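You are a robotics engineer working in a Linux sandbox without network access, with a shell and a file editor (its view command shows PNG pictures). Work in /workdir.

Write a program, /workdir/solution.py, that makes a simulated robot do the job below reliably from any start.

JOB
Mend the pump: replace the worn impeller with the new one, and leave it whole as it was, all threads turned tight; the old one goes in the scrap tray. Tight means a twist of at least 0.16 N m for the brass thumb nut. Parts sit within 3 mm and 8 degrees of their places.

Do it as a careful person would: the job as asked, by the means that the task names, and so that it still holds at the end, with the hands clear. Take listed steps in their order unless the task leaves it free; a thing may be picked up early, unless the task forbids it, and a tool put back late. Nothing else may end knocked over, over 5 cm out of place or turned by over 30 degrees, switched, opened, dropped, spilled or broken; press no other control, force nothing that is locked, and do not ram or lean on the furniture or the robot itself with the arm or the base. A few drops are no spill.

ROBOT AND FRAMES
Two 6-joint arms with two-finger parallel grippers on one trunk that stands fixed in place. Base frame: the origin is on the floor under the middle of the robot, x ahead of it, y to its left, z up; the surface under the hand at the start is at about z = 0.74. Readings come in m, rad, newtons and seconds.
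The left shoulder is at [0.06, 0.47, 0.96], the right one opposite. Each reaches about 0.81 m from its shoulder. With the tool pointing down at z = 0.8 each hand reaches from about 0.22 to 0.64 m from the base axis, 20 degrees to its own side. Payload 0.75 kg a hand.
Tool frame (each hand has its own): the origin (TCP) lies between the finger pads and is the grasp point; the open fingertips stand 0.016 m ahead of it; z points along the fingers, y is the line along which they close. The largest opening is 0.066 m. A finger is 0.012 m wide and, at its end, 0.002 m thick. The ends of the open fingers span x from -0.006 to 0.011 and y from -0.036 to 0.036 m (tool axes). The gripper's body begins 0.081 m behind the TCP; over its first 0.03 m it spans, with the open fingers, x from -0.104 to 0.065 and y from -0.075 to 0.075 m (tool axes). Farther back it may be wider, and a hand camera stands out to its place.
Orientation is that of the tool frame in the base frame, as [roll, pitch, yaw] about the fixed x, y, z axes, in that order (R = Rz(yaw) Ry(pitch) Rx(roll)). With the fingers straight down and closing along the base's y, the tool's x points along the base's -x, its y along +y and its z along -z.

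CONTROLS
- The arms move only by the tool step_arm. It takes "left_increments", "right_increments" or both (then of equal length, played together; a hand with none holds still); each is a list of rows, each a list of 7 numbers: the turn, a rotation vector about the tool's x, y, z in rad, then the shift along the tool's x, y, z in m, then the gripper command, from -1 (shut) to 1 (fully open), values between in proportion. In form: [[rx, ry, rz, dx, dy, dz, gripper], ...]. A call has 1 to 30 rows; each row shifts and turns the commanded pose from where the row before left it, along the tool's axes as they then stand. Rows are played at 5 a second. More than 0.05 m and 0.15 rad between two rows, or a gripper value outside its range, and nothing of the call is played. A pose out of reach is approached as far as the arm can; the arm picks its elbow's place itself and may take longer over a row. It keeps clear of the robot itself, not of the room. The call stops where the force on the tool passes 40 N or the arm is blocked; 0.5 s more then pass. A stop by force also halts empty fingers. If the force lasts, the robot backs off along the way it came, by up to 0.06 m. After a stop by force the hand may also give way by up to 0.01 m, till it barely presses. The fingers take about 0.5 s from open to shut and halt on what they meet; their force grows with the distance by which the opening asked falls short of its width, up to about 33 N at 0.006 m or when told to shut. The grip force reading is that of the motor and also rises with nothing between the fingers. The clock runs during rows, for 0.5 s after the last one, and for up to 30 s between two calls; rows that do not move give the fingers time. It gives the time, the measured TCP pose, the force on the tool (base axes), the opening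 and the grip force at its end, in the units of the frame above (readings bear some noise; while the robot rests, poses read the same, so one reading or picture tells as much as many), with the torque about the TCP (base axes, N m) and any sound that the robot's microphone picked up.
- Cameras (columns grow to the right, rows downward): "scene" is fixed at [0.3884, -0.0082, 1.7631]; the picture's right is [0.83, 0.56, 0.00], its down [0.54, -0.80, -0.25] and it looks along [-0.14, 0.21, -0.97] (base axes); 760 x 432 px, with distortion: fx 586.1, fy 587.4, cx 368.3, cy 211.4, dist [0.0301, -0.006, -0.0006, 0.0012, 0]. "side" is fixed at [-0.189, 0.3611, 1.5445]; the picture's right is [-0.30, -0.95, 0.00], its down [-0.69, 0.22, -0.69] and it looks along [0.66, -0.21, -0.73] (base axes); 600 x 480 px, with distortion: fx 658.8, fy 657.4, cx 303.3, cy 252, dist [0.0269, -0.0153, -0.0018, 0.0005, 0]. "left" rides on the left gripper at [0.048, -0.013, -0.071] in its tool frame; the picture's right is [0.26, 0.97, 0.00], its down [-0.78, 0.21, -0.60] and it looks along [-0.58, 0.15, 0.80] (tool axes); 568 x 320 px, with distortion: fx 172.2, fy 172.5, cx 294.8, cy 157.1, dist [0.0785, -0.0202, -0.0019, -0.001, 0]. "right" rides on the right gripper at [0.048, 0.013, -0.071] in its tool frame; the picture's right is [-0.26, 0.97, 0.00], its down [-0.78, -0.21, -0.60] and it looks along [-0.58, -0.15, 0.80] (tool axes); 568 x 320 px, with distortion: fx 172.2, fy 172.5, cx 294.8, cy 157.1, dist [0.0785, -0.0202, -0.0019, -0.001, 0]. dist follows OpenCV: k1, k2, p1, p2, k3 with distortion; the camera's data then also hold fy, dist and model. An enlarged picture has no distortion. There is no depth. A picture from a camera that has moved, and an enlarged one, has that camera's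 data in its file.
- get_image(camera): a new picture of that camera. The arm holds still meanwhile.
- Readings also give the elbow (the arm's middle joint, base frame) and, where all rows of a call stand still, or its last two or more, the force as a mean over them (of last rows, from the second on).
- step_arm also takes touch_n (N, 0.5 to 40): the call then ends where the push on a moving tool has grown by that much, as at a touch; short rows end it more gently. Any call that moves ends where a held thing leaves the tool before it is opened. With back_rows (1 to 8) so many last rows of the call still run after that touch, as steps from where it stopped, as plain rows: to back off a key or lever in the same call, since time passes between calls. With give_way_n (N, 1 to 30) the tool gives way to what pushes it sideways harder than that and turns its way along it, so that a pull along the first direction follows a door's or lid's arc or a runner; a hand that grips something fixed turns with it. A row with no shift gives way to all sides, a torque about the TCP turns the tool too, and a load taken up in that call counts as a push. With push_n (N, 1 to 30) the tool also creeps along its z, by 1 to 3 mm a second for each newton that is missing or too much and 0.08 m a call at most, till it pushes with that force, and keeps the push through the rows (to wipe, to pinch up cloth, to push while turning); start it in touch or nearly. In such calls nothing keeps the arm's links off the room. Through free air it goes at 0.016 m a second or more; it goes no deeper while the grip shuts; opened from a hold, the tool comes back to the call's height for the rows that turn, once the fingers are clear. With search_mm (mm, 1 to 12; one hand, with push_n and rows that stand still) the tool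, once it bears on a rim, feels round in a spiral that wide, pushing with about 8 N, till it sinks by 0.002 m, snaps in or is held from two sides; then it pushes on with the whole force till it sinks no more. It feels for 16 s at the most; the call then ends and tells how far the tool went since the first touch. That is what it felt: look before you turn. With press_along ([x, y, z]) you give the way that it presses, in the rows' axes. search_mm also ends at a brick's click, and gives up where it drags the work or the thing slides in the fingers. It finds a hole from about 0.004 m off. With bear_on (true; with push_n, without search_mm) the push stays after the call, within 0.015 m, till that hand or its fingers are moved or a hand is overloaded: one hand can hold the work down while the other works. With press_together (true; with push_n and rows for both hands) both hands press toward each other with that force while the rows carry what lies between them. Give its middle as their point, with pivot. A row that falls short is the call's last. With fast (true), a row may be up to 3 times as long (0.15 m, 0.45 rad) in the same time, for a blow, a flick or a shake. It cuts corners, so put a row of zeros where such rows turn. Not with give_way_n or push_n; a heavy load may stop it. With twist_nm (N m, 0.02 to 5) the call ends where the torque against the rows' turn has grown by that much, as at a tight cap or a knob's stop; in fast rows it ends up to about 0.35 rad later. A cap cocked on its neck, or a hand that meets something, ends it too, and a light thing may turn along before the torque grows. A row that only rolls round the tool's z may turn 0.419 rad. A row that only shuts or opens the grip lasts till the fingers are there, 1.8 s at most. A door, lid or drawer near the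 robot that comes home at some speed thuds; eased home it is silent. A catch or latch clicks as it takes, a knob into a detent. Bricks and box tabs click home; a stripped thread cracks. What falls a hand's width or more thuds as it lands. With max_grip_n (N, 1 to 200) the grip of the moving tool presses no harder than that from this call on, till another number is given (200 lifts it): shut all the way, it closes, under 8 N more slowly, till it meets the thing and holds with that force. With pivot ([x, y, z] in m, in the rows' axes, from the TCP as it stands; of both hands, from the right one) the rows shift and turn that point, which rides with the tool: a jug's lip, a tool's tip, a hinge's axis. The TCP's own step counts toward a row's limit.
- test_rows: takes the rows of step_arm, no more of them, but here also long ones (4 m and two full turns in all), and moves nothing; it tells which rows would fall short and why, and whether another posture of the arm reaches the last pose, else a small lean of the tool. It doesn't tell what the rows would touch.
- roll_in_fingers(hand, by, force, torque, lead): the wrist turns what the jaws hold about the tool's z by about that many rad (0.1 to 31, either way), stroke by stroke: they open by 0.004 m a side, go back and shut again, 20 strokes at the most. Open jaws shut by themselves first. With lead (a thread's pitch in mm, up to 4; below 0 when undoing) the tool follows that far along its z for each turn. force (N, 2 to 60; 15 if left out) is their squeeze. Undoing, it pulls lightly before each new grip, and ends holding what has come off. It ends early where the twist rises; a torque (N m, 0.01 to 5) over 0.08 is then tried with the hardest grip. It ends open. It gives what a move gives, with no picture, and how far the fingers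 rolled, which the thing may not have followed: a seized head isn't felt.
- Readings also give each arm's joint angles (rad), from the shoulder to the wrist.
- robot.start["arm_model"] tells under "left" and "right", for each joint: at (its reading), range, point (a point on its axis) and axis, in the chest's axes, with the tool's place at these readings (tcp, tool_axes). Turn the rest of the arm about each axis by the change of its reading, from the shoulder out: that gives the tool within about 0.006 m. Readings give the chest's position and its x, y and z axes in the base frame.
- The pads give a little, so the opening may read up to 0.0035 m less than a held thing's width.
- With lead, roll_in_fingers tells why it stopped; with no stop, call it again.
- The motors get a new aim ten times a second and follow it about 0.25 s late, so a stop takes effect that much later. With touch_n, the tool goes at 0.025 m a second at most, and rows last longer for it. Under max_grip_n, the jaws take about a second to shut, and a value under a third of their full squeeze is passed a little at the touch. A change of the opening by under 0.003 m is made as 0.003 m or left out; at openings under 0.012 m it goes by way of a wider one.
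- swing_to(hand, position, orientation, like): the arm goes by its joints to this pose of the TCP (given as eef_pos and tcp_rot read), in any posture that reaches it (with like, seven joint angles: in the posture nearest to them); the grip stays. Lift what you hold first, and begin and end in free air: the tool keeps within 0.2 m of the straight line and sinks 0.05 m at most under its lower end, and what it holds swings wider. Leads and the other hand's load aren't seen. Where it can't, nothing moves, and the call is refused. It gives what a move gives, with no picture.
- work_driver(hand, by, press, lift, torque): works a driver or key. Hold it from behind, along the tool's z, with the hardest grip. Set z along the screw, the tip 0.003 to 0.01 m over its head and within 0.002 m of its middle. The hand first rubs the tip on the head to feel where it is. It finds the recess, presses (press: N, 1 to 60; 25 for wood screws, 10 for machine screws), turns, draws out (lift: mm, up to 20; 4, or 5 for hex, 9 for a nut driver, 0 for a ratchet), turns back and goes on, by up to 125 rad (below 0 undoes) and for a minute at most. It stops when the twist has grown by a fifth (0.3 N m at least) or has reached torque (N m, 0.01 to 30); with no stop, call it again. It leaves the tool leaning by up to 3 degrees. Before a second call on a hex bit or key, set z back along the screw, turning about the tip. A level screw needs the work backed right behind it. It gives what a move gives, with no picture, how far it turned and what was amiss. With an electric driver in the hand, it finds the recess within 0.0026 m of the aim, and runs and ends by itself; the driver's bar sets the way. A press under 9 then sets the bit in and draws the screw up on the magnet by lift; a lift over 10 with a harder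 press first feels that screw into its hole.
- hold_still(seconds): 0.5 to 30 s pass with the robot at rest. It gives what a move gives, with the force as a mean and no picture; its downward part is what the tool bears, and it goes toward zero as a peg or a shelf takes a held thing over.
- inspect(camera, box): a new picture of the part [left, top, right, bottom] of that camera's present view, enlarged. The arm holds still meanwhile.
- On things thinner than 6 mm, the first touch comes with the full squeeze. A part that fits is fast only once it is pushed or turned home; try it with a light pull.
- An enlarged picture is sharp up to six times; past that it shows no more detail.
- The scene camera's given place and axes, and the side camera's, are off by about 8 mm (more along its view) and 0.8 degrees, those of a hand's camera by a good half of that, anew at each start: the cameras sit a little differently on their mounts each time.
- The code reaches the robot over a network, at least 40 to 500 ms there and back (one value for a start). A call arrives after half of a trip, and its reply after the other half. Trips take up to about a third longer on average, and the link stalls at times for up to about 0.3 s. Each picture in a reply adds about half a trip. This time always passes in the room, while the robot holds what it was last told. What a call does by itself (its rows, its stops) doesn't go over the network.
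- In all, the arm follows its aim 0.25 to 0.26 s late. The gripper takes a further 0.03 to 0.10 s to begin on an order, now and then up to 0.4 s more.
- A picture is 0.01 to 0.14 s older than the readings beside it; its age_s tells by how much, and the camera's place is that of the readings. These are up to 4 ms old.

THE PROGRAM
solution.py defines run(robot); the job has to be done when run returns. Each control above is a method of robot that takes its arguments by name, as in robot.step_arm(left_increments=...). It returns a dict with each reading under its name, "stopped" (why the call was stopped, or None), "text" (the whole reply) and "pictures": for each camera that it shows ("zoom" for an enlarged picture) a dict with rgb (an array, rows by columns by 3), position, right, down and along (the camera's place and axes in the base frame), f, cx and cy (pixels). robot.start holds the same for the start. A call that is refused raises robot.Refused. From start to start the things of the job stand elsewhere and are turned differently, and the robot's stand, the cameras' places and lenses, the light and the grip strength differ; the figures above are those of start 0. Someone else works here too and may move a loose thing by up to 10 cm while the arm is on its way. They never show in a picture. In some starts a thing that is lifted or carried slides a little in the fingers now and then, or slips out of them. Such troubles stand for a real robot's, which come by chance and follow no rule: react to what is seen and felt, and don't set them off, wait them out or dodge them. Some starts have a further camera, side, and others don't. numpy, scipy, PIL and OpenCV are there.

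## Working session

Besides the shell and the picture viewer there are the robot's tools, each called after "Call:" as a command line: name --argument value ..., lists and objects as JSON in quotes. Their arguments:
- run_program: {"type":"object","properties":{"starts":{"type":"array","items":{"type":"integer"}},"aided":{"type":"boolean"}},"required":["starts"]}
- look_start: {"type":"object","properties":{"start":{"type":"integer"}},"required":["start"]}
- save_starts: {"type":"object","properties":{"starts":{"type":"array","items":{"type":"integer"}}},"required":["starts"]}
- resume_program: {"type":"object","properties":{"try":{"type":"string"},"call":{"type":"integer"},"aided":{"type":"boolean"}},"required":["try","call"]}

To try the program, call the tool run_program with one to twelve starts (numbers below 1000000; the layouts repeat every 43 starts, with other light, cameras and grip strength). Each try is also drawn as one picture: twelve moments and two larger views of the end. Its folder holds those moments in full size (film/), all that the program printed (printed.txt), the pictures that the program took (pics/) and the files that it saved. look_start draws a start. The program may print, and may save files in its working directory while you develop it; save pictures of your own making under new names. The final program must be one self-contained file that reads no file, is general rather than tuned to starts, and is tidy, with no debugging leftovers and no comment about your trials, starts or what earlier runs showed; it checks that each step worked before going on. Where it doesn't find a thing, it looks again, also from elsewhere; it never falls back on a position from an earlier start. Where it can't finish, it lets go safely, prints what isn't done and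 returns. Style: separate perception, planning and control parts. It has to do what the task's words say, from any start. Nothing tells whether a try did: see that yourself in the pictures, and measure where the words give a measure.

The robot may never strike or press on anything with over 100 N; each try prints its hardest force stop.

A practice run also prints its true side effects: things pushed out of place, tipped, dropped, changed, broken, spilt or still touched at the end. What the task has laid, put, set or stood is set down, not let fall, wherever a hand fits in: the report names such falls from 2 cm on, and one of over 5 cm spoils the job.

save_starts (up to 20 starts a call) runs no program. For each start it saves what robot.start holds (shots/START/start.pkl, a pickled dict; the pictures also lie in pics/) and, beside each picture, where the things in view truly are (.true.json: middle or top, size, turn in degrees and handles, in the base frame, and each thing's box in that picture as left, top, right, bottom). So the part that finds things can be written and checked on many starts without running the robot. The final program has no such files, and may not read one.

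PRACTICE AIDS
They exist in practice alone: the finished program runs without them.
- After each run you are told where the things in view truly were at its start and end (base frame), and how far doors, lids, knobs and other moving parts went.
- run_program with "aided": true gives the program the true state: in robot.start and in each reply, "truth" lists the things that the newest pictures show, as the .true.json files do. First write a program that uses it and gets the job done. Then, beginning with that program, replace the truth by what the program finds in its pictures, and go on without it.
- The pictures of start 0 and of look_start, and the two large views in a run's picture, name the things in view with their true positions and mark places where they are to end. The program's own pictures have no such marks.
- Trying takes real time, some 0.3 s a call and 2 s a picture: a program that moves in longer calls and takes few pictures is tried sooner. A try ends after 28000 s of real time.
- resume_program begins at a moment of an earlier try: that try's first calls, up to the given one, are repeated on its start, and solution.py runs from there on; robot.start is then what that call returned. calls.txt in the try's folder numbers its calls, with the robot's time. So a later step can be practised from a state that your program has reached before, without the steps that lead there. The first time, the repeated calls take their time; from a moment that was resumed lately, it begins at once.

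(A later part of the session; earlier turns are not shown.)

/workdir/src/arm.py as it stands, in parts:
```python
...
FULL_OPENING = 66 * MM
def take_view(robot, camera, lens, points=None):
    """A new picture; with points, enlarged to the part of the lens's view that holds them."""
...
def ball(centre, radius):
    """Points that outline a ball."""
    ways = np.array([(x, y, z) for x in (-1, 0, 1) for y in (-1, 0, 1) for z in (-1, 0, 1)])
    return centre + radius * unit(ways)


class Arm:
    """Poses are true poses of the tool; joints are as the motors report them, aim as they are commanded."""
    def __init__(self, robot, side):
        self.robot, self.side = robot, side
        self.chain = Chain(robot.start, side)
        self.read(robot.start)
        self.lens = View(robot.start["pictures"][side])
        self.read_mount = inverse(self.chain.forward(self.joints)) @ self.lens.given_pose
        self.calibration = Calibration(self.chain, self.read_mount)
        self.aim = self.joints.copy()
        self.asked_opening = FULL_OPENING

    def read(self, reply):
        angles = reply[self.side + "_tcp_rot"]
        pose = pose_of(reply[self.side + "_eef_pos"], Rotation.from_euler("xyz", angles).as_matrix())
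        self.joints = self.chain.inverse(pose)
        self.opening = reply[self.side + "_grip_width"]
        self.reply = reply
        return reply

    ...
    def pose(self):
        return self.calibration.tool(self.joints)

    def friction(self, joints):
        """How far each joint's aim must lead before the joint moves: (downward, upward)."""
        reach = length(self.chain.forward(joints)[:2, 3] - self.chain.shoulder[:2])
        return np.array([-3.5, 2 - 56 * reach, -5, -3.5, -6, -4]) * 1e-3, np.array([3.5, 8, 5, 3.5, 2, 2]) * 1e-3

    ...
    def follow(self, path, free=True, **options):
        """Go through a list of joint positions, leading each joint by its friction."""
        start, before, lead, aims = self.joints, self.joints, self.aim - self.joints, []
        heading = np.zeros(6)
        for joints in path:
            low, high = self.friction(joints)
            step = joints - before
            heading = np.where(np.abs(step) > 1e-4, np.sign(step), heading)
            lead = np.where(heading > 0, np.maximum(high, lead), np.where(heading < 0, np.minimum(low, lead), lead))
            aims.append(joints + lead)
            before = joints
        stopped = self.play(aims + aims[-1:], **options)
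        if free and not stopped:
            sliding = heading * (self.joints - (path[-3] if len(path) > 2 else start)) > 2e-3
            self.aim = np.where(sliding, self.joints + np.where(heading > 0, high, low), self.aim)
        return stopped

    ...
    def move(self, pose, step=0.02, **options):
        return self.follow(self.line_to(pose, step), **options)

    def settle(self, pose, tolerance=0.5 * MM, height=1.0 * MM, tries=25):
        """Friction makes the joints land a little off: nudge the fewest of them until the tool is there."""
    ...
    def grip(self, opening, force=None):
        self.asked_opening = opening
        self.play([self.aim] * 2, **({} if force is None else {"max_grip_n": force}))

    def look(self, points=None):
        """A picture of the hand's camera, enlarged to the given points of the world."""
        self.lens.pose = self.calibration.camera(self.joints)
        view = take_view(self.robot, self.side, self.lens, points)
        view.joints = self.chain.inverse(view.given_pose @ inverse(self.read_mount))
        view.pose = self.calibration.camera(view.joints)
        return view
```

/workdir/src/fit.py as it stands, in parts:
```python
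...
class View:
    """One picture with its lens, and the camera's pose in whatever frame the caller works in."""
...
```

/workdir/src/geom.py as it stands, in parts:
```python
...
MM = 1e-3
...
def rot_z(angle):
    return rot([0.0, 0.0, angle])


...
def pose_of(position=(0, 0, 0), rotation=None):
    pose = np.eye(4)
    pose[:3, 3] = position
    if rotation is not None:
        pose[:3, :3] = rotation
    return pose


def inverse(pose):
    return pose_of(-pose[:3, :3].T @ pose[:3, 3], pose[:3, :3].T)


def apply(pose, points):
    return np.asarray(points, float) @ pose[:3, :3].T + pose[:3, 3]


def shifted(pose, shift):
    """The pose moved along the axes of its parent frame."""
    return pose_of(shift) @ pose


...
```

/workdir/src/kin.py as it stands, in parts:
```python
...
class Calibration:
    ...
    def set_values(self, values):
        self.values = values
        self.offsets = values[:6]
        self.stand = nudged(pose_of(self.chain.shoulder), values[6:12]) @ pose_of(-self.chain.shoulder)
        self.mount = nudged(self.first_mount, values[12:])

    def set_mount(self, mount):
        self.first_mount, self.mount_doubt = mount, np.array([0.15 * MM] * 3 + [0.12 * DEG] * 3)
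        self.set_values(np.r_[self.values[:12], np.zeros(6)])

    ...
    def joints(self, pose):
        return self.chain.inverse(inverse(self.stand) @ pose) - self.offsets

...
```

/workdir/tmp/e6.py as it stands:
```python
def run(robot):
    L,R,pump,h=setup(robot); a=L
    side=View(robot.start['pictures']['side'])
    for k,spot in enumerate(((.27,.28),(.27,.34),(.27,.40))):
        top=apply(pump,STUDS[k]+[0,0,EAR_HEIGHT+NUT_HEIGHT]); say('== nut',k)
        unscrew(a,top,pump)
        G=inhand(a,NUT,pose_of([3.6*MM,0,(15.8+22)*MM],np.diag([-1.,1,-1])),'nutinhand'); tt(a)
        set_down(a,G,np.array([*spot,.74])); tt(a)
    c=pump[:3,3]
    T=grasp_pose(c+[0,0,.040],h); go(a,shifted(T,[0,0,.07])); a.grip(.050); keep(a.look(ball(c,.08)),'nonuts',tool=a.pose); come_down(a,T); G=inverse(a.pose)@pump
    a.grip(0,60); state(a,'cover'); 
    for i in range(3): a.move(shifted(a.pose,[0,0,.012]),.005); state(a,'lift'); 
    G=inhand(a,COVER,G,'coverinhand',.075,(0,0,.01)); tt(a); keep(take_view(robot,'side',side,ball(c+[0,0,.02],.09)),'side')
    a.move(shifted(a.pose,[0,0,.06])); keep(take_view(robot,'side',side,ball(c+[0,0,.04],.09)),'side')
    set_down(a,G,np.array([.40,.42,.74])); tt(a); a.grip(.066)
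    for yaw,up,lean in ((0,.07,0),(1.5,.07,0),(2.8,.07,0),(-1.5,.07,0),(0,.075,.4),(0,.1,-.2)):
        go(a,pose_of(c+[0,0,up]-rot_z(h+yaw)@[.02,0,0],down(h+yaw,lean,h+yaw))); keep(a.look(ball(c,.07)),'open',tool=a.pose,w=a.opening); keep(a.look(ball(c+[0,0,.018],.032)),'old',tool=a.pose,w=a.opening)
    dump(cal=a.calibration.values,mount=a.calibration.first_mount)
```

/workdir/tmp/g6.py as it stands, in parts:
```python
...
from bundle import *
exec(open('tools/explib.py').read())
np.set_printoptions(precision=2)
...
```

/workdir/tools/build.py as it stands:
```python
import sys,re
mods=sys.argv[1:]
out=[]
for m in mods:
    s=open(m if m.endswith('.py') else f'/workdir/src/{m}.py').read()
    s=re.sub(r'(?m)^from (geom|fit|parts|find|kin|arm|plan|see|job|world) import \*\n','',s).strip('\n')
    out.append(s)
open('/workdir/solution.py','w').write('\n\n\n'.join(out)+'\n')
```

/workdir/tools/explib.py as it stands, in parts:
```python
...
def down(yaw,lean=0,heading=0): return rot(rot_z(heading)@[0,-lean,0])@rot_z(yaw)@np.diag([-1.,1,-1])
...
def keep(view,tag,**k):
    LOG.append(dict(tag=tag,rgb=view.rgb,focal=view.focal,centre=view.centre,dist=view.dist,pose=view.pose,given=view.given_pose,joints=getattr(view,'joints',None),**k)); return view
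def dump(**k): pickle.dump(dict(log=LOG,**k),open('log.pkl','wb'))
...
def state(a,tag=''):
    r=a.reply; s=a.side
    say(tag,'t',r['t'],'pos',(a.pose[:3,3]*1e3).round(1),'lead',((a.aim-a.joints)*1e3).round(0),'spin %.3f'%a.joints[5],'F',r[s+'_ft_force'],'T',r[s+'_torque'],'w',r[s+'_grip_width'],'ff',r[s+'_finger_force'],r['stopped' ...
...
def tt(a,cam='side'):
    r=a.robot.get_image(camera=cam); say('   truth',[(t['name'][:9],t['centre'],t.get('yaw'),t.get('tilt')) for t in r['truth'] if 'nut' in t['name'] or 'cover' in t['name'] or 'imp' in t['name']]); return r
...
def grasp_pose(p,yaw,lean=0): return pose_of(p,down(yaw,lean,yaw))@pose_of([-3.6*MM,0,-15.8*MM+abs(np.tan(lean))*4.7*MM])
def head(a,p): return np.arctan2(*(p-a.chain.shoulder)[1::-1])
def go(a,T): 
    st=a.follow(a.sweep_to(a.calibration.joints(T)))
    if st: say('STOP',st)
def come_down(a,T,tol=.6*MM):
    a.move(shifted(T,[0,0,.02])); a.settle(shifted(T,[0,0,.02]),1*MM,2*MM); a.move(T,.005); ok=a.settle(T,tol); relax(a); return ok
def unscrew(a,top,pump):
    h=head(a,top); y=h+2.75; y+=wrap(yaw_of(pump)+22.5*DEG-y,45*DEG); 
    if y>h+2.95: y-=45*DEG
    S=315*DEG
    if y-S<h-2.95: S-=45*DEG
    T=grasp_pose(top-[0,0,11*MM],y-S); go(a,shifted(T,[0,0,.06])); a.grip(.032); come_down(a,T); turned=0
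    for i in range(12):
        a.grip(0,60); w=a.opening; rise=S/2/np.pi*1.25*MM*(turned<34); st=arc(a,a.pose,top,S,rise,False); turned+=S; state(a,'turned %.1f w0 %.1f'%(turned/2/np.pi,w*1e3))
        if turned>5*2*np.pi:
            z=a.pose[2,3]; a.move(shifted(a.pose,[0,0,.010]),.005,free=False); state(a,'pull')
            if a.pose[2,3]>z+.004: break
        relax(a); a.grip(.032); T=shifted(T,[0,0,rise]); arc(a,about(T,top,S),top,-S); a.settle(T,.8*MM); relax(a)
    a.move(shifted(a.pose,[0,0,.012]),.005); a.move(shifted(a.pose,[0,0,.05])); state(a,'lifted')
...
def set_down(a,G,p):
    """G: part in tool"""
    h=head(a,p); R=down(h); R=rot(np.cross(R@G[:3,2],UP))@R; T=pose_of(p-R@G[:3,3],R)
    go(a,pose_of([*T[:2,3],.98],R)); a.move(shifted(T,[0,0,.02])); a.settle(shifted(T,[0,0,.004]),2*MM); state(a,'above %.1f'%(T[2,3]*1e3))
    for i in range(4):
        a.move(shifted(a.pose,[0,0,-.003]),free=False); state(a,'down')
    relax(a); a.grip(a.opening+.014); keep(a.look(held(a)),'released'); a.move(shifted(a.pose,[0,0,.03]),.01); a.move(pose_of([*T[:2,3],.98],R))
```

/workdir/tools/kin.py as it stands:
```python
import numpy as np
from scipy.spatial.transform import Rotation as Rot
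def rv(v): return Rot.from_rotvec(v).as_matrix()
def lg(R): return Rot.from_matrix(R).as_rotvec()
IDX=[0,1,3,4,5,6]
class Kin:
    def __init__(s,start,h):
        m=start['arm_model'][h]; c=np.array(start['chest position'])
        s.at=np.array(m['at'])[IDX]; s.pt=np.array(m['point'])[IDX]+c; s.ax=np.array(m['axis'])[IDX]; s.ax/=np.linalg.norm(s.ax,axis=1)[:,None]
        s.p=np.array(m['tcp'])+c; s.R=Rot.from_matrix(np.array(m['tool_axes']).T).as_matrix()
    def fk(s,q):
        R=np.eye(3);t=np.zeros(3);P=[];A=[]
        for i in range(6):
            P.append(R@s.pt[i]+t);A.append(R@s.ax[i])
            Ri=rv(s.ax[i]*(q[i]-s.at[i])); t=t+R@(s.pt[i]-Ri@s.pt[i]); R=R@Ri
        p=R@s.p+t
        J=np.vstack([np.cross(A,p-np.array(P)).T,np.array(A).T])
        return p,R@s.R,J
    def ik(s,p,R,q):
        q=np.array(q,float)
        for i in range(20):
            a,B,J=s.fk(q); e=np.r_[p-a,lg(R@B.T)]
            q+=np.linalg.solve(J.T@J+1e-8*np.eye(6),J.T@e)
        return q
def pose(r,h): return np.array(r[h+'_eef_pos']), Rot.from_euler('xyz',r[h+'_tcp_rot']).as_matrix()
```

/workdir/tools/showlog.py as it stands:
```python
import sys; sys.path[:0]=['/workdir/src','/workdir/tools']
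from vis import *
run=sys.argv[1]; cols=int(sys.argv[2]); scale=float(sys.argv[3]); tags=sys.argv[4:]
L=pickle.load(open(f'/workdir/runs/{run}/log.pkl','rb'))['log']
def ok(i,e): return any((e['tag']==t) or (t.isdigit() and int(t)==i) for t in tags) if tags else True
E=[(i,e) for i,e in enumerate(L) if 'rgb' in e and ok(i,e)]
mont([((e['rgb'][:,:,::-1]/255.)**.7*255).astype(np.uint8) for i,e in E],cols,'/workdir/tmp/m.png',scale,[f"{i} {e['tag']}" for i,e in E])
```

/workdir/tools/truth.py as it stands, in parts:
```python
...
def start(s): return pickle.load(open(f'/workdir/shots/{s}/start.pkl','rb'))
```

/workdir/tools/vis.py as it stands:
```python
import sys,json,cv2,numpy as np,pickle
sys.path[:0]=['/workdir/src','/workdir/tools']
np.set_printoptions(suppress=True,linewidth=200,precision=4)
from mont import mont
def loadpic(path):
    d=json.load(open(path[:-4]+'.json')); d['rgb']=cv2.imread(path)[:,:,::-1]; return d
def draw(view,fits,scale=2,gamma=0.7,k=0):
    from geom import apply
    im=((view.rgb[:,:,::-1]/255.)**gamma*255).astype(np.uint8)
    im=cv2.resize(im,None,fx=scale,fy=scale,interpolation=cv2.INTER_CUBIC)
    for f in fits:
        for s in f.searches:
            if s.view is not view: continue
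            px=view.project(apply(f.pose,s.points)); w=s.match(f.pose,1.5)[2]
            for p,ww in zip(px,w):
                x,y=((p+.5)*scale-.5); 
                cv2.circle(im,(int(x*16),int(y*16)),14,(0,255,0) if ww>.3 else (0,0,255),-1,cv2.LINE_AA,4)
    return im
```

View /workdir/tmp/m.png

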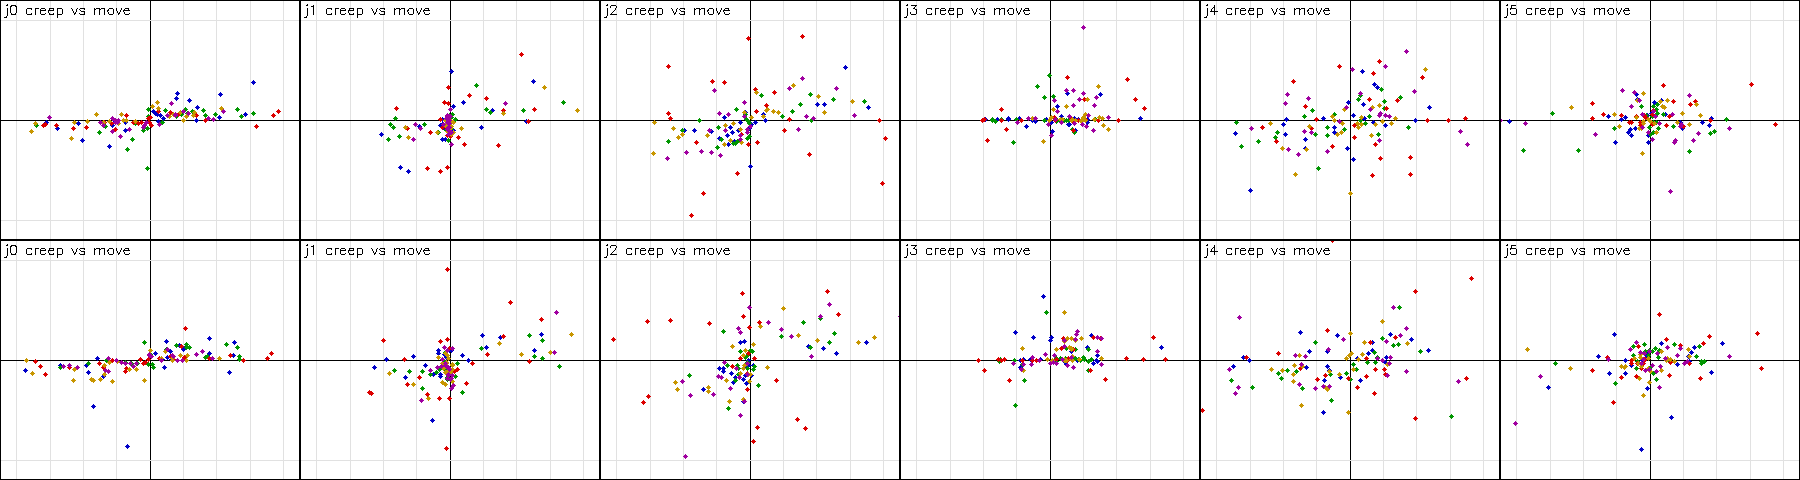

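```bash
cd /workdir && python - <<'E'
s=open('src/arm.py').read()
s=s.replace('''        return np.array([-3.5, 2 - 56 * reach, -5, -3.5, -6, -4]) * 1e-3, np.array([3.5, 8, 5, 3.5, 2, 2]) * 1e-3''',
'''        half = np.array([3.1, 8 + 24 * reach, 6.3, 2.2, 3.6, 2.2]) * 1e-3
        sag = np.array([0, -35 * reach, -3, 0, 0, 0]) * 1e-3
        return sag - half, sag + half''')
s=s.replace('''        self.aim = self.joints.copy()
        self.asked''','''        self.aim = self.joints + np.mean(self.friction(self.joints), axis=0)
        self.asked''')
s=s.replace('''                self.aim = self.joints.copy()''','''                self.aim = self.joints + np.mean(self.friction(self.joints), axis=0)''')
s=s.replace('aims + aims[-1:], **options','aims + aims[-1:] * 2, **options')
s=s.replace('''            sliding = heading * (self.joints - (path[-3] if len(path) > 2 else start)) > 2e-3
            self.aim = np.where(sliding, self.joints + np.where(heading > 0, high, low), self.aim)''','''            sliding = heading * (self.joints - (path[-3] if len(path) > 2 else start)) > 3e-3
            self.aim += 0.6 * sliding * (self.joints + np.where(heading > 0, high, low) - self.aim)''')
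open('src/arm.py','w').write(s)
s=open('tools/explib.py').read()
s=s.replace("if turned>5*2*np.pi:","if turned>6*2*np.pi:").replace("if a.pose[2,3]>z+.004: break","if a.pose[2,3]>z+.005: break")
s=s.replace("for i in range(4):\n        a.move(shifted(a.pose,[0,0,-.003]),free=False); state(a,'down')","for i in range(4):\n        a.move(shifted(T,[0,0,.003-.002*i]),free=False); state(a,'down')")
s=s.replace("a.settle(shifted(T,[0,0,.004]),2*MM)","a.settle(shifted(T,[0,0,.006]),2*MM)")
s+='''
def run(robot):
    try: main(robot)
    finally: dump(**KEEP)
KEEP={}
'''
open('tools/explib.py','w').write(s)
s=open('tmp/e6.py').read().replace('def run(','def main(').replace("    dump(cal=a.calibration.values,mount=a.calibration.first_mount)","    KEEP.update(cal=a.calibration.values,mount=a.calibration.first_mount,aim=a.aim,read_mount=a.read_mount)")
open('tmp/e6.py','w').write(s)
E
python tools/build.py geom fit parts find kin arm tools/explib.py tmp/e6.py
```

```text
(no output)
```

Call:
run_program --starts '[7]' --aided true

```text
start 7: the program ran to its end; ended at 839 s after 356 calls; force stops 0; side effects: none; picture: runs/015_start7/film.png
truly, at the start (base frame, m): new impeller middle [0.43, 0.262, 0.754], turned -102.0 degrees; black pump cover middle [0.374, 0.1, 0.872], turned -90.0 degrees; brass thumb nut middle [0.431, 0.1, 0.868], turned -90.0 degrees; brass thumb nut middle [0.357, 0.147, 0.868], turned -90.0 degrees; brass thumb nut middle [0.357, 0.053, 0.868], turned -90.0 degrees; worn impeller middle [0.379, 0.1, 0.861], turned -90.0 degrees; pump scrap top [0.389, -0.2, 0.744], turned -90.0 degrees; scrap tray middle [0.389, -0.2, 0.757], turned -90.0 degrees
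truly, at the end (base frame, m): new impeller middle [0.43, 0.262, 0.754], turned -102.0 degrees; black pump cover middle [0.398, 0.414, 0.768], turned -49.0 degrees; brass thumb nut middle [0.269, 0.277, 0.756], turned 160.0 degrees; brass thumb nut middle [0.271, 0.339, 0.756], turned 171.0 degrees; brass thumb nut middle [0.271, 0.397, 0.756], turned -176.0 degrees; worn impeller middle [0.379, 0.1, 0.861], turned -90.0 degrees; pump scrap top [0.389, -0.2, 0.744], turned -90.0 degrees; spa pump leaflet middle [0.664, 0.044, 0.873], turned -87.0 degrees; scrap tray middle [0.389, -0.2, 0.757], turned -90.0 degrees
```

```bash
cd /workdir && tail -n +10 runs/015_start7/log.txt | grep -v '^turned' | cut -c1-330;  python tools/showlog.py 015_start7 3 1 nutinhand released nonuts coverinhand side
```

```text
== nut 0
pull t 259.4 pos [431.6 103.  908.4] lead [  5. -47.   5.   2.  -6.  -2.] spin 2.759 F [0.7, -0.7, -8.0] T [-0.25, -0.25, -0.02] w 0.0216 ff 33.4 
lifted t 262.7 pos [431.4 100.5 974.5] lead [  1. -41.  -7.   2.   3.   1.] spin 2.761 F [0.5, -0.6, -7.9] T [-0.27, -0.18, -0.02] w 0.0216 ff 32.9 
inhand 0.61 121 [ 1.03 -1.06 -1.82 -0.33 -1.63  0.01] [0.2016 0.2041 0.3605 0.3686 0.3688 4.9728]
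   truth [('new impel', [0.43, 0.262, 0.754], -102.0, 0), ('black pum', [0.374, 0.1, 0.872], -90.0, 0), ('brass thu', [0.432, 0.097, 0.952], -45.0, 0), ('brass thu', [0.357, 0.147, 0.868], -90.0, 0), ('brass thu', [0.357, 0.053, 0.868], -90.0, 0), ('worn impe', [0.379, 0.1, 0.861], -90.0, 0)]
above 779.7 t 278.2 pos [272.2 277.4 785.4] lead [-5.  5.  3.  5. -4. -7.] spin 0.084 F [1.7, -1.1, 4.4] T [0.27, 0.24, 0.04] w 0.0216 ff 33.0 
down t 279.4 pos [273.6 275.7 782.8] lead [ -1.   3.  -5. -11.  -5.  14.] spin 0.062 F [-6.0, 4.9, 5.4] T [0.31, 0.21, 0.0] w 0.0216 ff 33.0 
down t 280.7 pos [274.3 276.  781.7] lead [ 3.  7.  5. -8. -3. 13.] spin 0.085 F [3.2, -1.4, 5.4] T [0.25, 0.3, 0.05] w 0.0216 ff 33.1 
down t 281.9 pos [272.8 275.8 779.9] lead [ 3. 12.  5. -5. -4.  8.] spin 0.074 F [1.2, 0.9, 10.0] T [0.15, 0.17, 0.03] w 0.0216 ff 32.7 
down t 283.2 pos [273.1 275.5 779.7] lead [ -3.  22.   5. -13.  -9.  16.] spin 0.078 F [-7.9, 5.2, 20.6] T [0.02, 0.22, 0.02] w 0.0216 ff 33.1 
   truth [('new impel', [0.43, 0.262, 0.754], -102.0, 0), ('black pum', [0.374, 0.1, 0.872], -90.0, 0), ('brass thu', [0.269, 0.277, 0.756], 160.0, 0), ('brass thu', [0.357, 0.147, 0.868], -90.0, 0), ('brass thu', [0.357, 0.053, 0.868], -90.0, 0), ('worn impe', [0.379, 0.1, 0.861], -90.0, 0)]
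== nut 1
pull t 487.3 pos [355.6 150.4 906.2] lead [  1. -41.  -3.  -1.  -3.   5.] spin 2.803 F [2.5, -0.9, -7.3] T [-0.06, -0.19, -0.05] w 0.0213 ff 33.5 
lifted t 490.6 pos [355.5 150.  970.5] lead [ -0. -34.  -9.  -0.   3.   0.] spin 2.795 F [-0.2, -1.0, -7.4] T [-0.22, -0.27, -0.06] w 0.0213 ff 33.2 
inhand 0.67 120 [ 0.72 -1.63 -1.6  -0.03 -0.37 -0.  ] [0.2047 0.1976 0.3514 0.338  0.3793 4.974 ]
   truth [('new impel', [0.43, 0.262, 0.754], -102.0, 0), ('black pum', [0.374, 0.1, 0.872], -90.0, 0), ('brass thu', [0.269, 0.277, 0.756], 160.0, 0), ('brass thu', [0.357, 0.145, 0.948], -46.0, 0), ('brass thu', [0.357, 0.053, 0.868], -90.0, 0), ('worn impe', [0.379, 0.1, 0.861], -90.0, 0)]
above 779.4 t 504.4 pos [274.7 336.2 784.5] lead [-4.  4.  9. -5. -5.  4.] spin 0.038 F [1.5, -1.2, 6.0] T [0.19, 0.32, 0.02] w 0.0213 ff 32.9 
down t 505.6 pos [274.  337.  782.5] lead [ -5.   4.  11.  -4. -10.   3.] spin 0.043 F [1.1, -2.3, 6.3] T [0.21, 0.31, 0.01] w 0.0213 ff 32.9 
down t 506.9 pos [274.7 337.3 779.6] lead [-4.  2. 10. -4. -6. -2.] spin 0.042 F [0.9, -3.3, 5.3] T [0.21, 0.24, -0.05] w 0.0213 ff 33.0 
down t 508.1 pos [274.9 337.3 779.4] lead [ 6. 10.  8.  1. -4.  6.] spin 0.039 F [5.2, 0.0, 17.8] T [0.28, 0.45, 0.05] w 0.0213 ff 33.2 
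down t 509.4 pos [277.2 336.2 778.9] lead [  8.  17.  -4.   1. -10.   5.] spin 0.044 F [-8.0, 9.2, 20.3] T [0.29, 0.29, -0.1] w 0.0213 ff 33.1 
   truth [('new impel', [0.43, 0.262, 0.754], -102.0, 0), ('black pum', [0.374, 0.1, 0.872], -90.0, 0), ('brass thu', [0.269, 0.277, 0.756], 160.0, 0), ('brass thu', [0.271, 0.339, 0.756], 171.0, 0), ('brass thu', [0.357, 0.053, 0.868], -90.0, 0), ('worn impe', [0.379, 0.1, 0.861], -90.0, 0)]
== nut 2
pull t 712.2 pos [355.   56.1 904.8] lead [ -0. -48.  -2.   1.  -3.  10.] spin 2.916 F [1.7, 0.2, -8.7] T [-0.23, -0.29, -0.05] w 0.0216 ff 33.3 
lifted t 715.6 pos [355.   55.2 970. ] lead [ -3. -39. -10.   5.   5.  -0.] spin 2.920 F [0.6, -0.5, -7.4] T [-0.33, -0.1, -0.05] w 0.0216 ff 33.0 
inhand 0.65 121 [ 0.29 -1.08 -2.23 -0.67 -0.39 -0.01] [0.2065 0.2004 0.3605 0.344  0.3786 4.9736]
   truth [('new impel', [0.43, 0.262, 0.754], -102.0, 0), ('black pum', [0.374, 0.1, 0.872], -90.0, 0), ('brass thu', [0.269, 0.277, 0.756], 160.0, 0), ('brass thu', [0.271, 0.339, 0.756], 171.0, 0), ('brass thu', [0.355, 0.051, 0.948], -46.0, 0), ('worn impe', [0.379, 0.1, 0.861], -90.0, 0)]
above 780.1 t 734.7 pos [273.3 398.8 785.7] lead [-6.  5.  3. -0. -3. -6.] spin 0.042 F [1.4, 0.8, 5.6] T [0.13, 0.31, 0.05] w 0.0216 ff 33.1 
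down t 736.0 pos [275.1 396.9 782.5] lead [ -5.   1.  -7. -11.   2.   8.] spin 0.021 F [-6.4, 1.7, 5.6] T [0.18, 0.29, -0.01] w 0.0216 ff 32.6 
down t 737.2 pos [274.7 397.2 780.5] lead [ -0.   1.   6. -13.  -1.  14.] spin 0.029 F [-0.5, 0.2, 10.5] T [0.14, 0.36, 0.07] w 0.0216 ff 32.9 
down t 738.5 pos [275.2 397.2 780.2] lead [ -6.   9.   8. -15.  -3.  18.] spin 0.032 F [1.8, -3.3, 23.7] T [0.2, 0.63, 0.0] w 0.0216 ff 32.9 
down t 739.7 pos [275.6 397.3 779.9] lead [ -4.  21.  10. -26.  -8.  26.] spin 0.028 F [-6.6, -3.0, 31.7] T [0.23, 0.62, -0.09] w 0.0216 ff 33.6 
   truth [('new impel', [0.43, 0.262, 0.754], -102.0, 0), ('black pum', [0.374, 0.1, 0.872], -90.0, 0), ('brass thu', [0.269, 0.277, 0.756], 160.0, 0), ('brass thu', [0.271, 0.339, 0.756], 171.0, 0), ('brass thu', [0.271, 0.397, 0.756], -176.0, 0), ('worn impe', [0.379, 0.1, 0.861], -90.0, 0)]
cover t 766.3 pos [381.5  97.8 898.4] lead [ -0. -18.  -4.   2.  -0.  -5.] spin 0.015 F [1.7, -3.3, -0.4] T [0.16, 0.1, 0.05] w 0.0312 ff 32.7 
lift t 768.0 pos [381.5  98.5 906.4] lead [  0. -45. -10.   3.   4.  -3.] spin 0.013 F [1.5, -1.2, -8.6] T [-0.24, -0.24, -0.07] w 0.0312 ff 33.0 
lift t 769.6 pos [381.4  99.  918.7] lead [  1. -39. -12.   2.   6.  -2.] spin 0.012 F [0.3, -1.8, -8.9] T [-0.25, -0.25, -0.01] w 0.0312 ff 33.7 
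lift t 771.3 pos [381.   99.1 930. ] lead [  1. -38. -12.   1.   6.   1.] spin 0.009 F [-0.1, -0.9, -8.8] T [-0.22, -0.25, -0.02] w 0.0312 ff 33.2 
inhand 0.72 631 [ 0.08 -0.08 -0.01 -0.22  0.07  0.09] [0.0791 0.0787 0.1471 0.1378 0.1464 0.1029]
   truth [('new impel', [0.43, 0.262, 0.754], -102.0, 0), ('black pum', [0.373, 0.101, 0.904], -90.0, 0), ('brass thu', [0.269, 0.277, 0.756], 160.0, 0), ('brass thu', [0.271, 0.339, 0.756], 171.0, 0), ('brass thu', [0.271, 0.397, 0.756], -176.0, 0), ('worn impe', [0.379, 0.1, 0.861], -90.0, 0)]
above 794.3 t 787.1 pos [403.2 419.9 800.2] lead [ -2.   5.   4. -13.  -5.  10.] spin 0.019 F [1.3, -1.6, 5.7] T [0.15, 0.33, 0.01] w 0.0312 ff 32.7 
down t 788.3 pos [402.6 420.2 797.3] lead [  6.   7.   1. -15.  -4.  14.] spin 0.020 F [2.2, 0.0, 4.6] T [0.09, 0.33, -0.02] w 0.0312 ff 33.0 
down t 789.6 pos [403.8 418.6 795.4] lead [ 0.  7. -9. -6. -1.  7.] spin 0.031 F [-6.7, 3.0, 9.6] T [-0.22, 0.55, 0.0] w 0.0312 ff 32.9 
down t 790.9 pos [404.4 418.3 795.1] lead [-4. 12.  4. -3. -2.  3.] spin 0.019 F [3.2, -1.6, 16.2] T [0.31, 0.48, -0.01] w 0.0312 ff 33.0 
down t 792.2 pos [404.5 418.4 794.8] lead [-5. 22.  4. -7. -5.  8.] spin 0.019 F [-8.7, 0.1, 21.5] T [-0.09, -0.21, -0.1] w 0.0312 ff 32.7 
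   truth [('new impel', [0.43, 0.262, 0.754], -102.0, 0), ('black pum', [0.398, 0.414, 0.768], -49.0, 0), ('brass thu', [0.269, 0.277, 0.756], 160.0, 0), ('brass thu', [0.271, 0.339, 0.756], 171.0, 0), ('brass thu', [0.271, 0.397, 0.756], -176.0, 0), ('worn impe', [0.379, 0.1, 0.861], -90.0, 0)]
```

View /workdir/tmp/m.png

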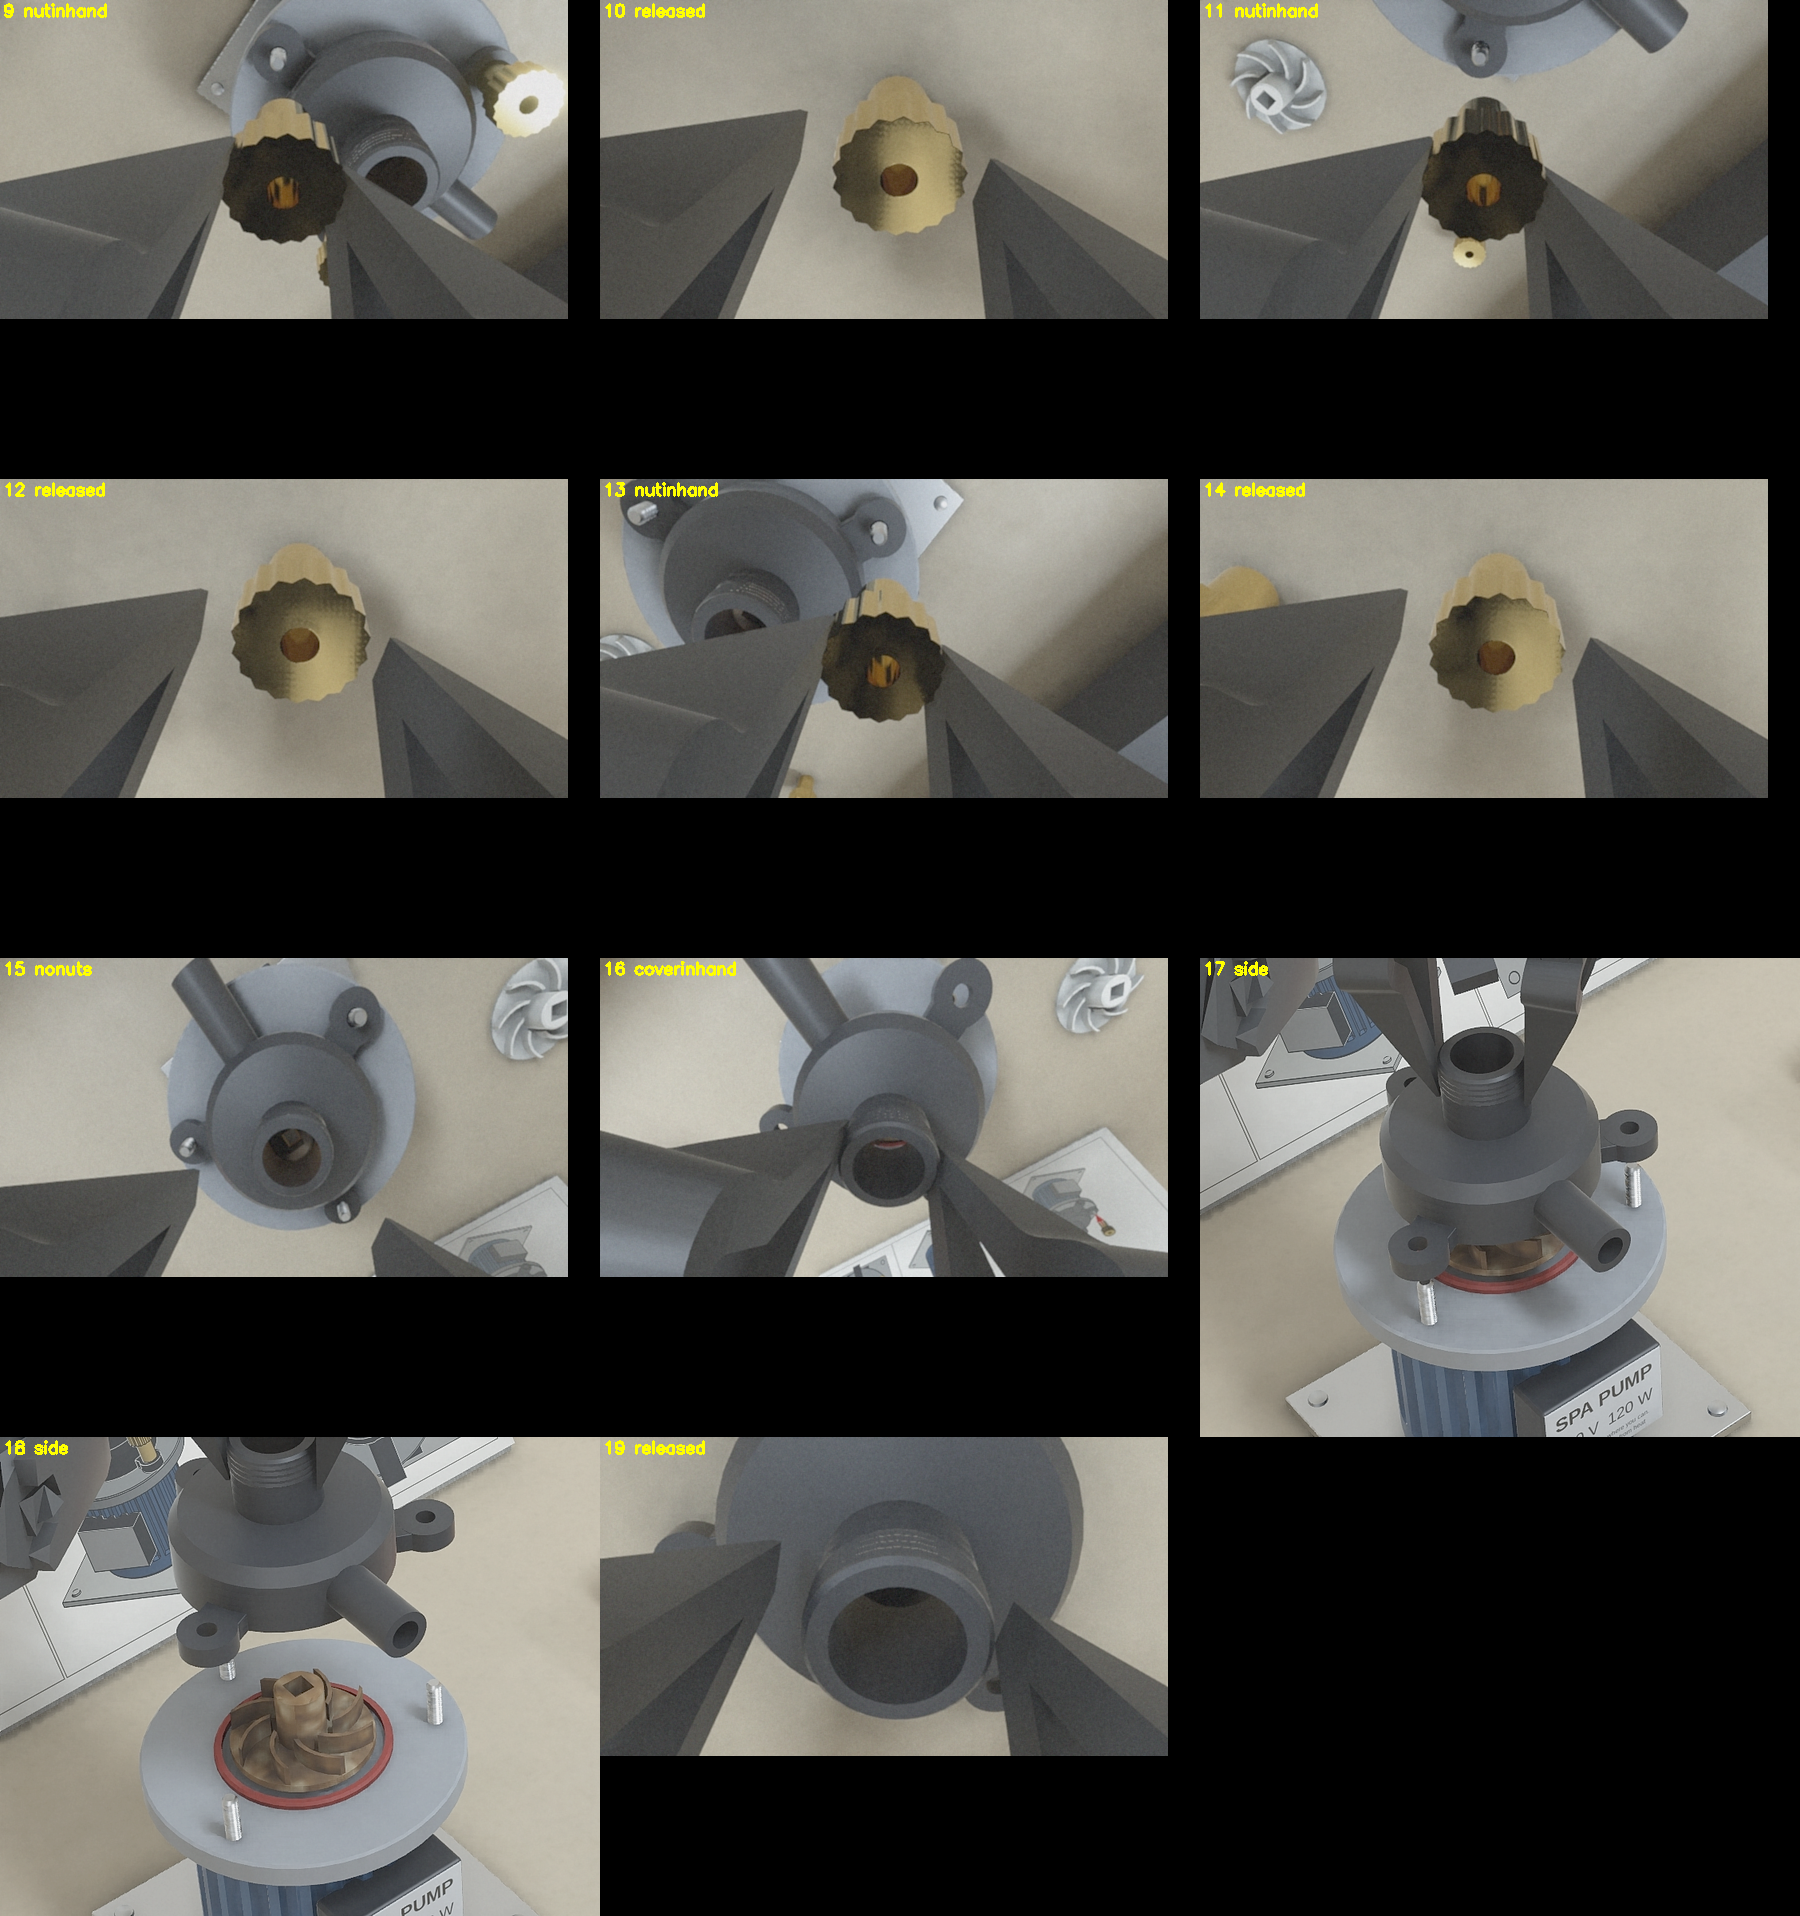

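```bash
cd /workdir && python tools/showlog.py 015_start7 3 1.1 open old; tail -n 3 runs/015_start7/calls.txt
```

```text
354 838.6 s step_arm
355 838.7 s inspect
356 839.0 s inspect
```

View /workdir/tmp/m.png

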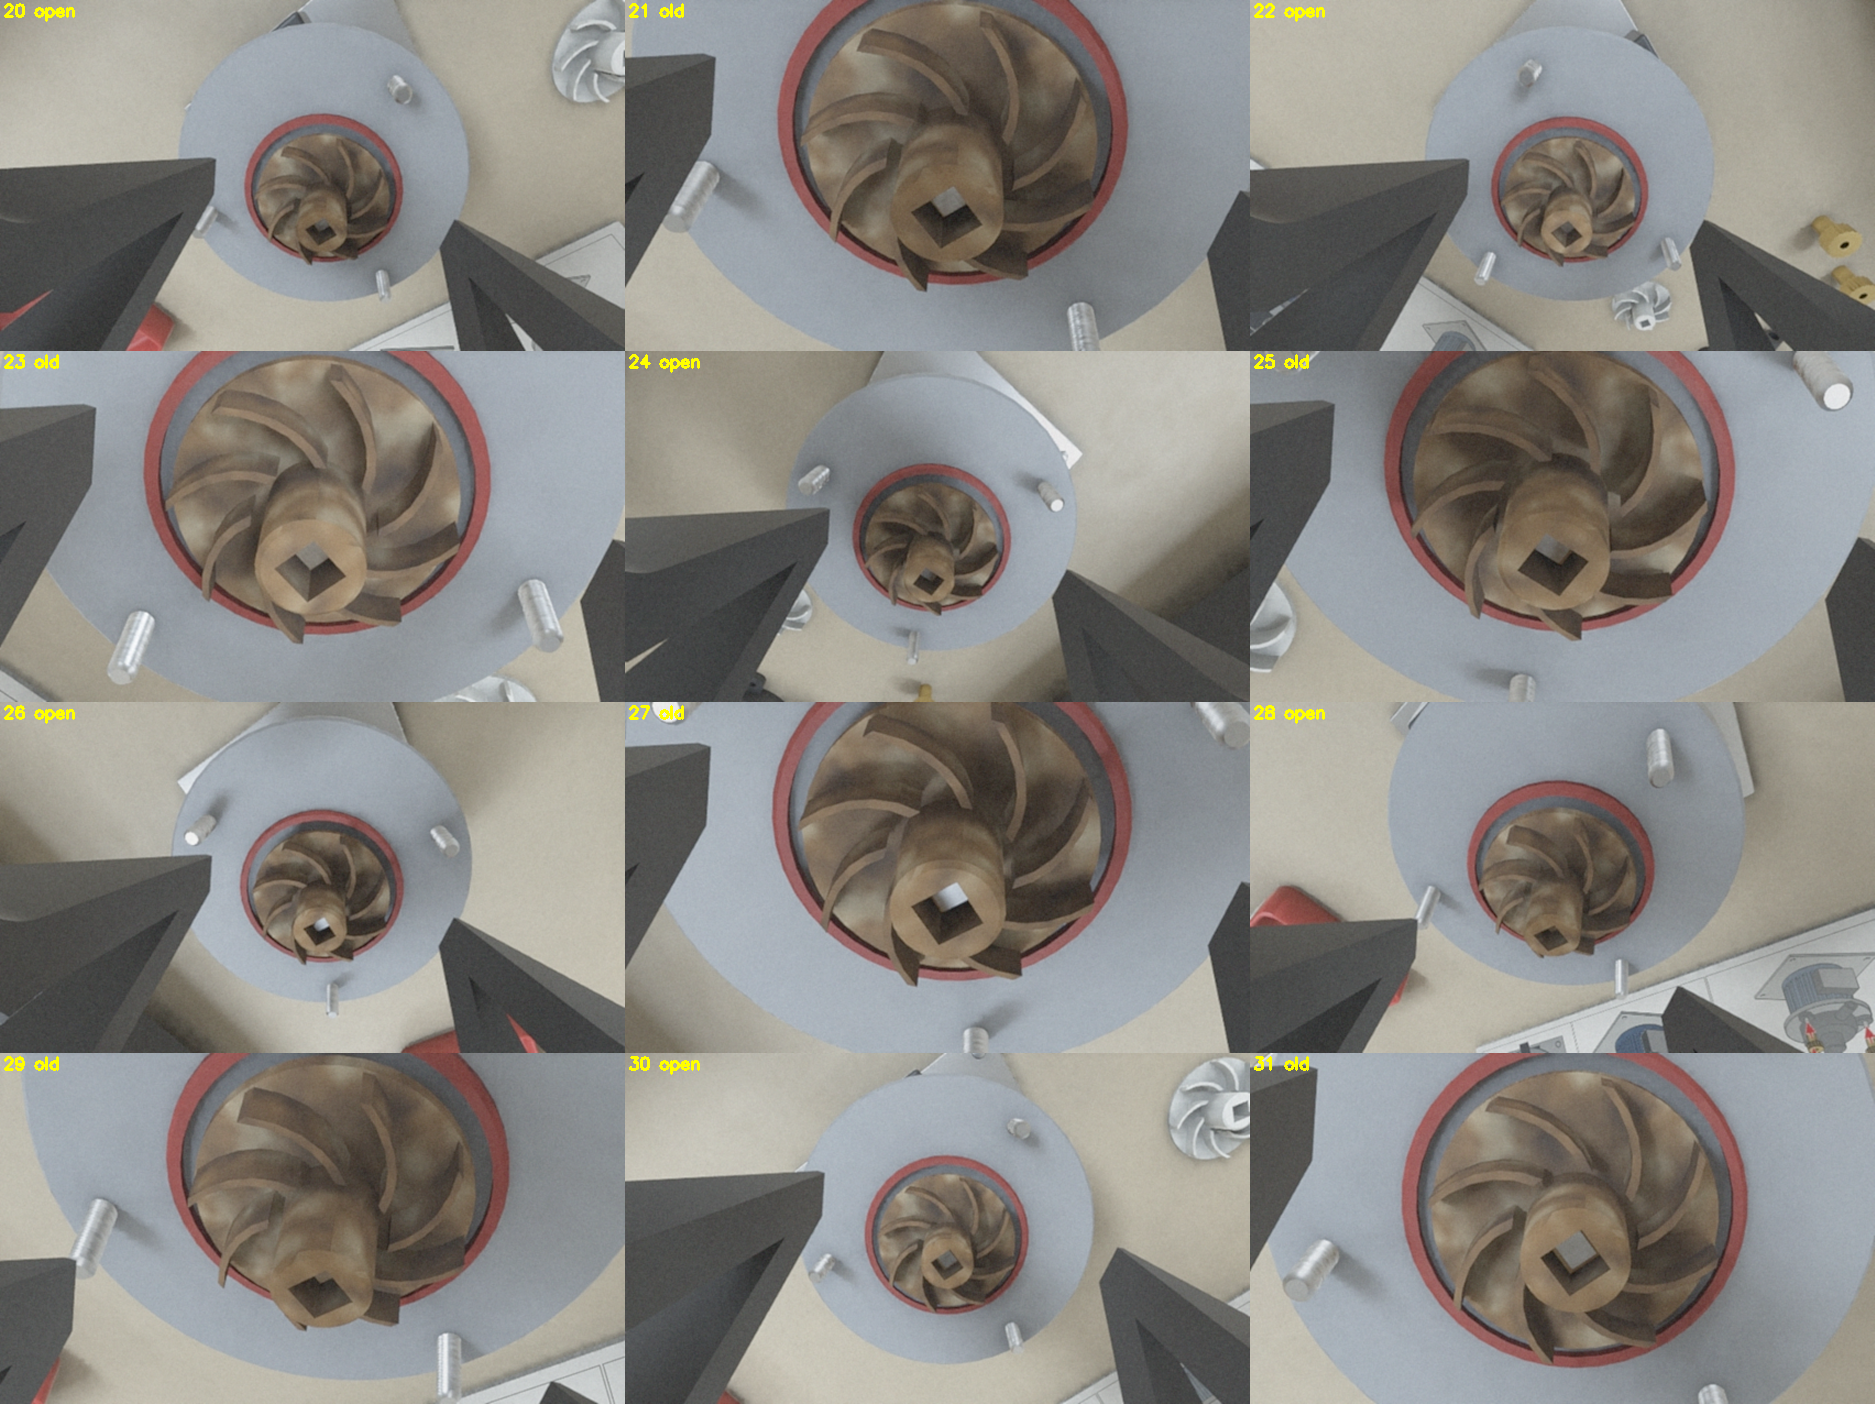

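```bash
cd /workdir && cat > tools/resume.py <<'E'
"""resume.py RUN : writes tmp/state.py with the arm state saved by that run"""
import sys,pickle,base64
d=pickle.load(open(f'/workdir/runs/{sys.argv[1]}/log.pkl','rb')); d.pop('log')
st=pickle.load(open(f'/workdir/shots/{sys.argv[1].split("start")[1]}/start.pkl','rb'))
lens={k:{a:b for a,b in p.items() if a!='rgb'}|{'shape':p['rgb'].shape} for k,p in st['pictures'].items()}
d['start']={k:v for k,v in st.items() if k!='pictures'}; d['lens']=lens
open('/workdir/tmp/state.py','w').write('import base64\nSTATE=pickle.loads(base64.b64decode(%r))\n'%base64.b64encode(pickle.dumps(d)))
E
cat >> tools/explib.py <<'E'
def revive(robot):
    now=robot.start; robot.start=dict(STATE['start'],pictures={k:dict(p,rgb=np.zeros(p['shape'],np.uint8)) for k,p in STATE['lens'].items()})
    a=Arm(robot,'left'); a.read_mount=STATE['read_mount']; a.calibration.set_mount(STATE['mount']); a.calibration.set_values(STATE['cal']); a.aim=STATE['aim']
    a.asked_opening=STATE.get('asked',FULL_OPENING); a.read(robot.hold_still(seconds=.5)); return a
def store(a,**k): KEEP.update(cal=a.calibration.values,mount=a.calibration.first_mount,aim=a.aim,read_mount=a.read_mount,asked=a.asked_opening,**k)
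E
cat > tmp/e8.py <<'E'
def main(robot):
    a=revive(robot); pump=pose_of([.379,.1,.844]); c=pump[:3,3]; h=head(a,c); side=View(robot.start['pictures']['side'])
    T=grasp_pose(c+[0,0,.031-.011],0.); go(a,shifted(T,[0,0,.06])); a.grip(.028); come_down(a,T); G=inverse(a.pose)@shifted(pump,[0,0,.003])
    a.grip(0,60); state(a,'old'); keep(a.look(ball(c+[0,0,.018],.036)),'oldgrip',tool=a.pose,w=a.opening)
    for i in range(3): a.move(shifted(a.pose,[0,0,.012]),.005); state(a,'lift'); tt(a)
    keep(a.look(ball(apply(a.pose@G,[0,0,.01]),.04)),'oldinhand',tool=a.pose,w=a.opening); keep(take_view(robot,'side',side,ball(c+[0,0,.03],.05)),'side')
    a.move(shifted(a.pose,[0,0,.06])); set_down(a,G,np.array([.52,.40,.74])); tt(a); a.grip(.066)
    for yaw,up,lean in ((0,.06,0),(1.5,.06,0),(2.8,.06,0),(-1.5,.06,0),(0,.065,.5),(0,.09,-.2)):
        go(a,pose_of(c+[0,0,up]-rot_z(h+yaw)@[.02,0,0],down(h+yaw,lean,h+yaw))); keep(a.look(ball(c,.07)),'bare',tool=a.pose,w=a.opening); keep(a.look(ball(c+[0,0,.012],.018)),'shaft',tool=a.pose,w=a.opening)
    n=np.array([.43,.262,.74]); h=head(a,n); go(a,pose_of(n+[0,0,.24],down(h)))
    for yaw,up,lean in ((0,.14,0),(0,.06,0),(.7,.06,0),(-.7,.06,0),(0,.06,.45),(0,.09,-.2)):
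        go(a,pose_of(n+[0,0,up]-rot_z(h+yaw)@[.01,0,0],down(h+yaw,lean,h+yaw))); keep(a.look(ball(n+[0,0,.012],.036)),'new',tool=a.pose,w=a.opening)
    store(a)
E
python tools/resume.py 015_start7; python tools/build.py geom fit parts find kin arm tools/explib.py tmp/state.py tmp/e8.py
```

```text
(no output)
```

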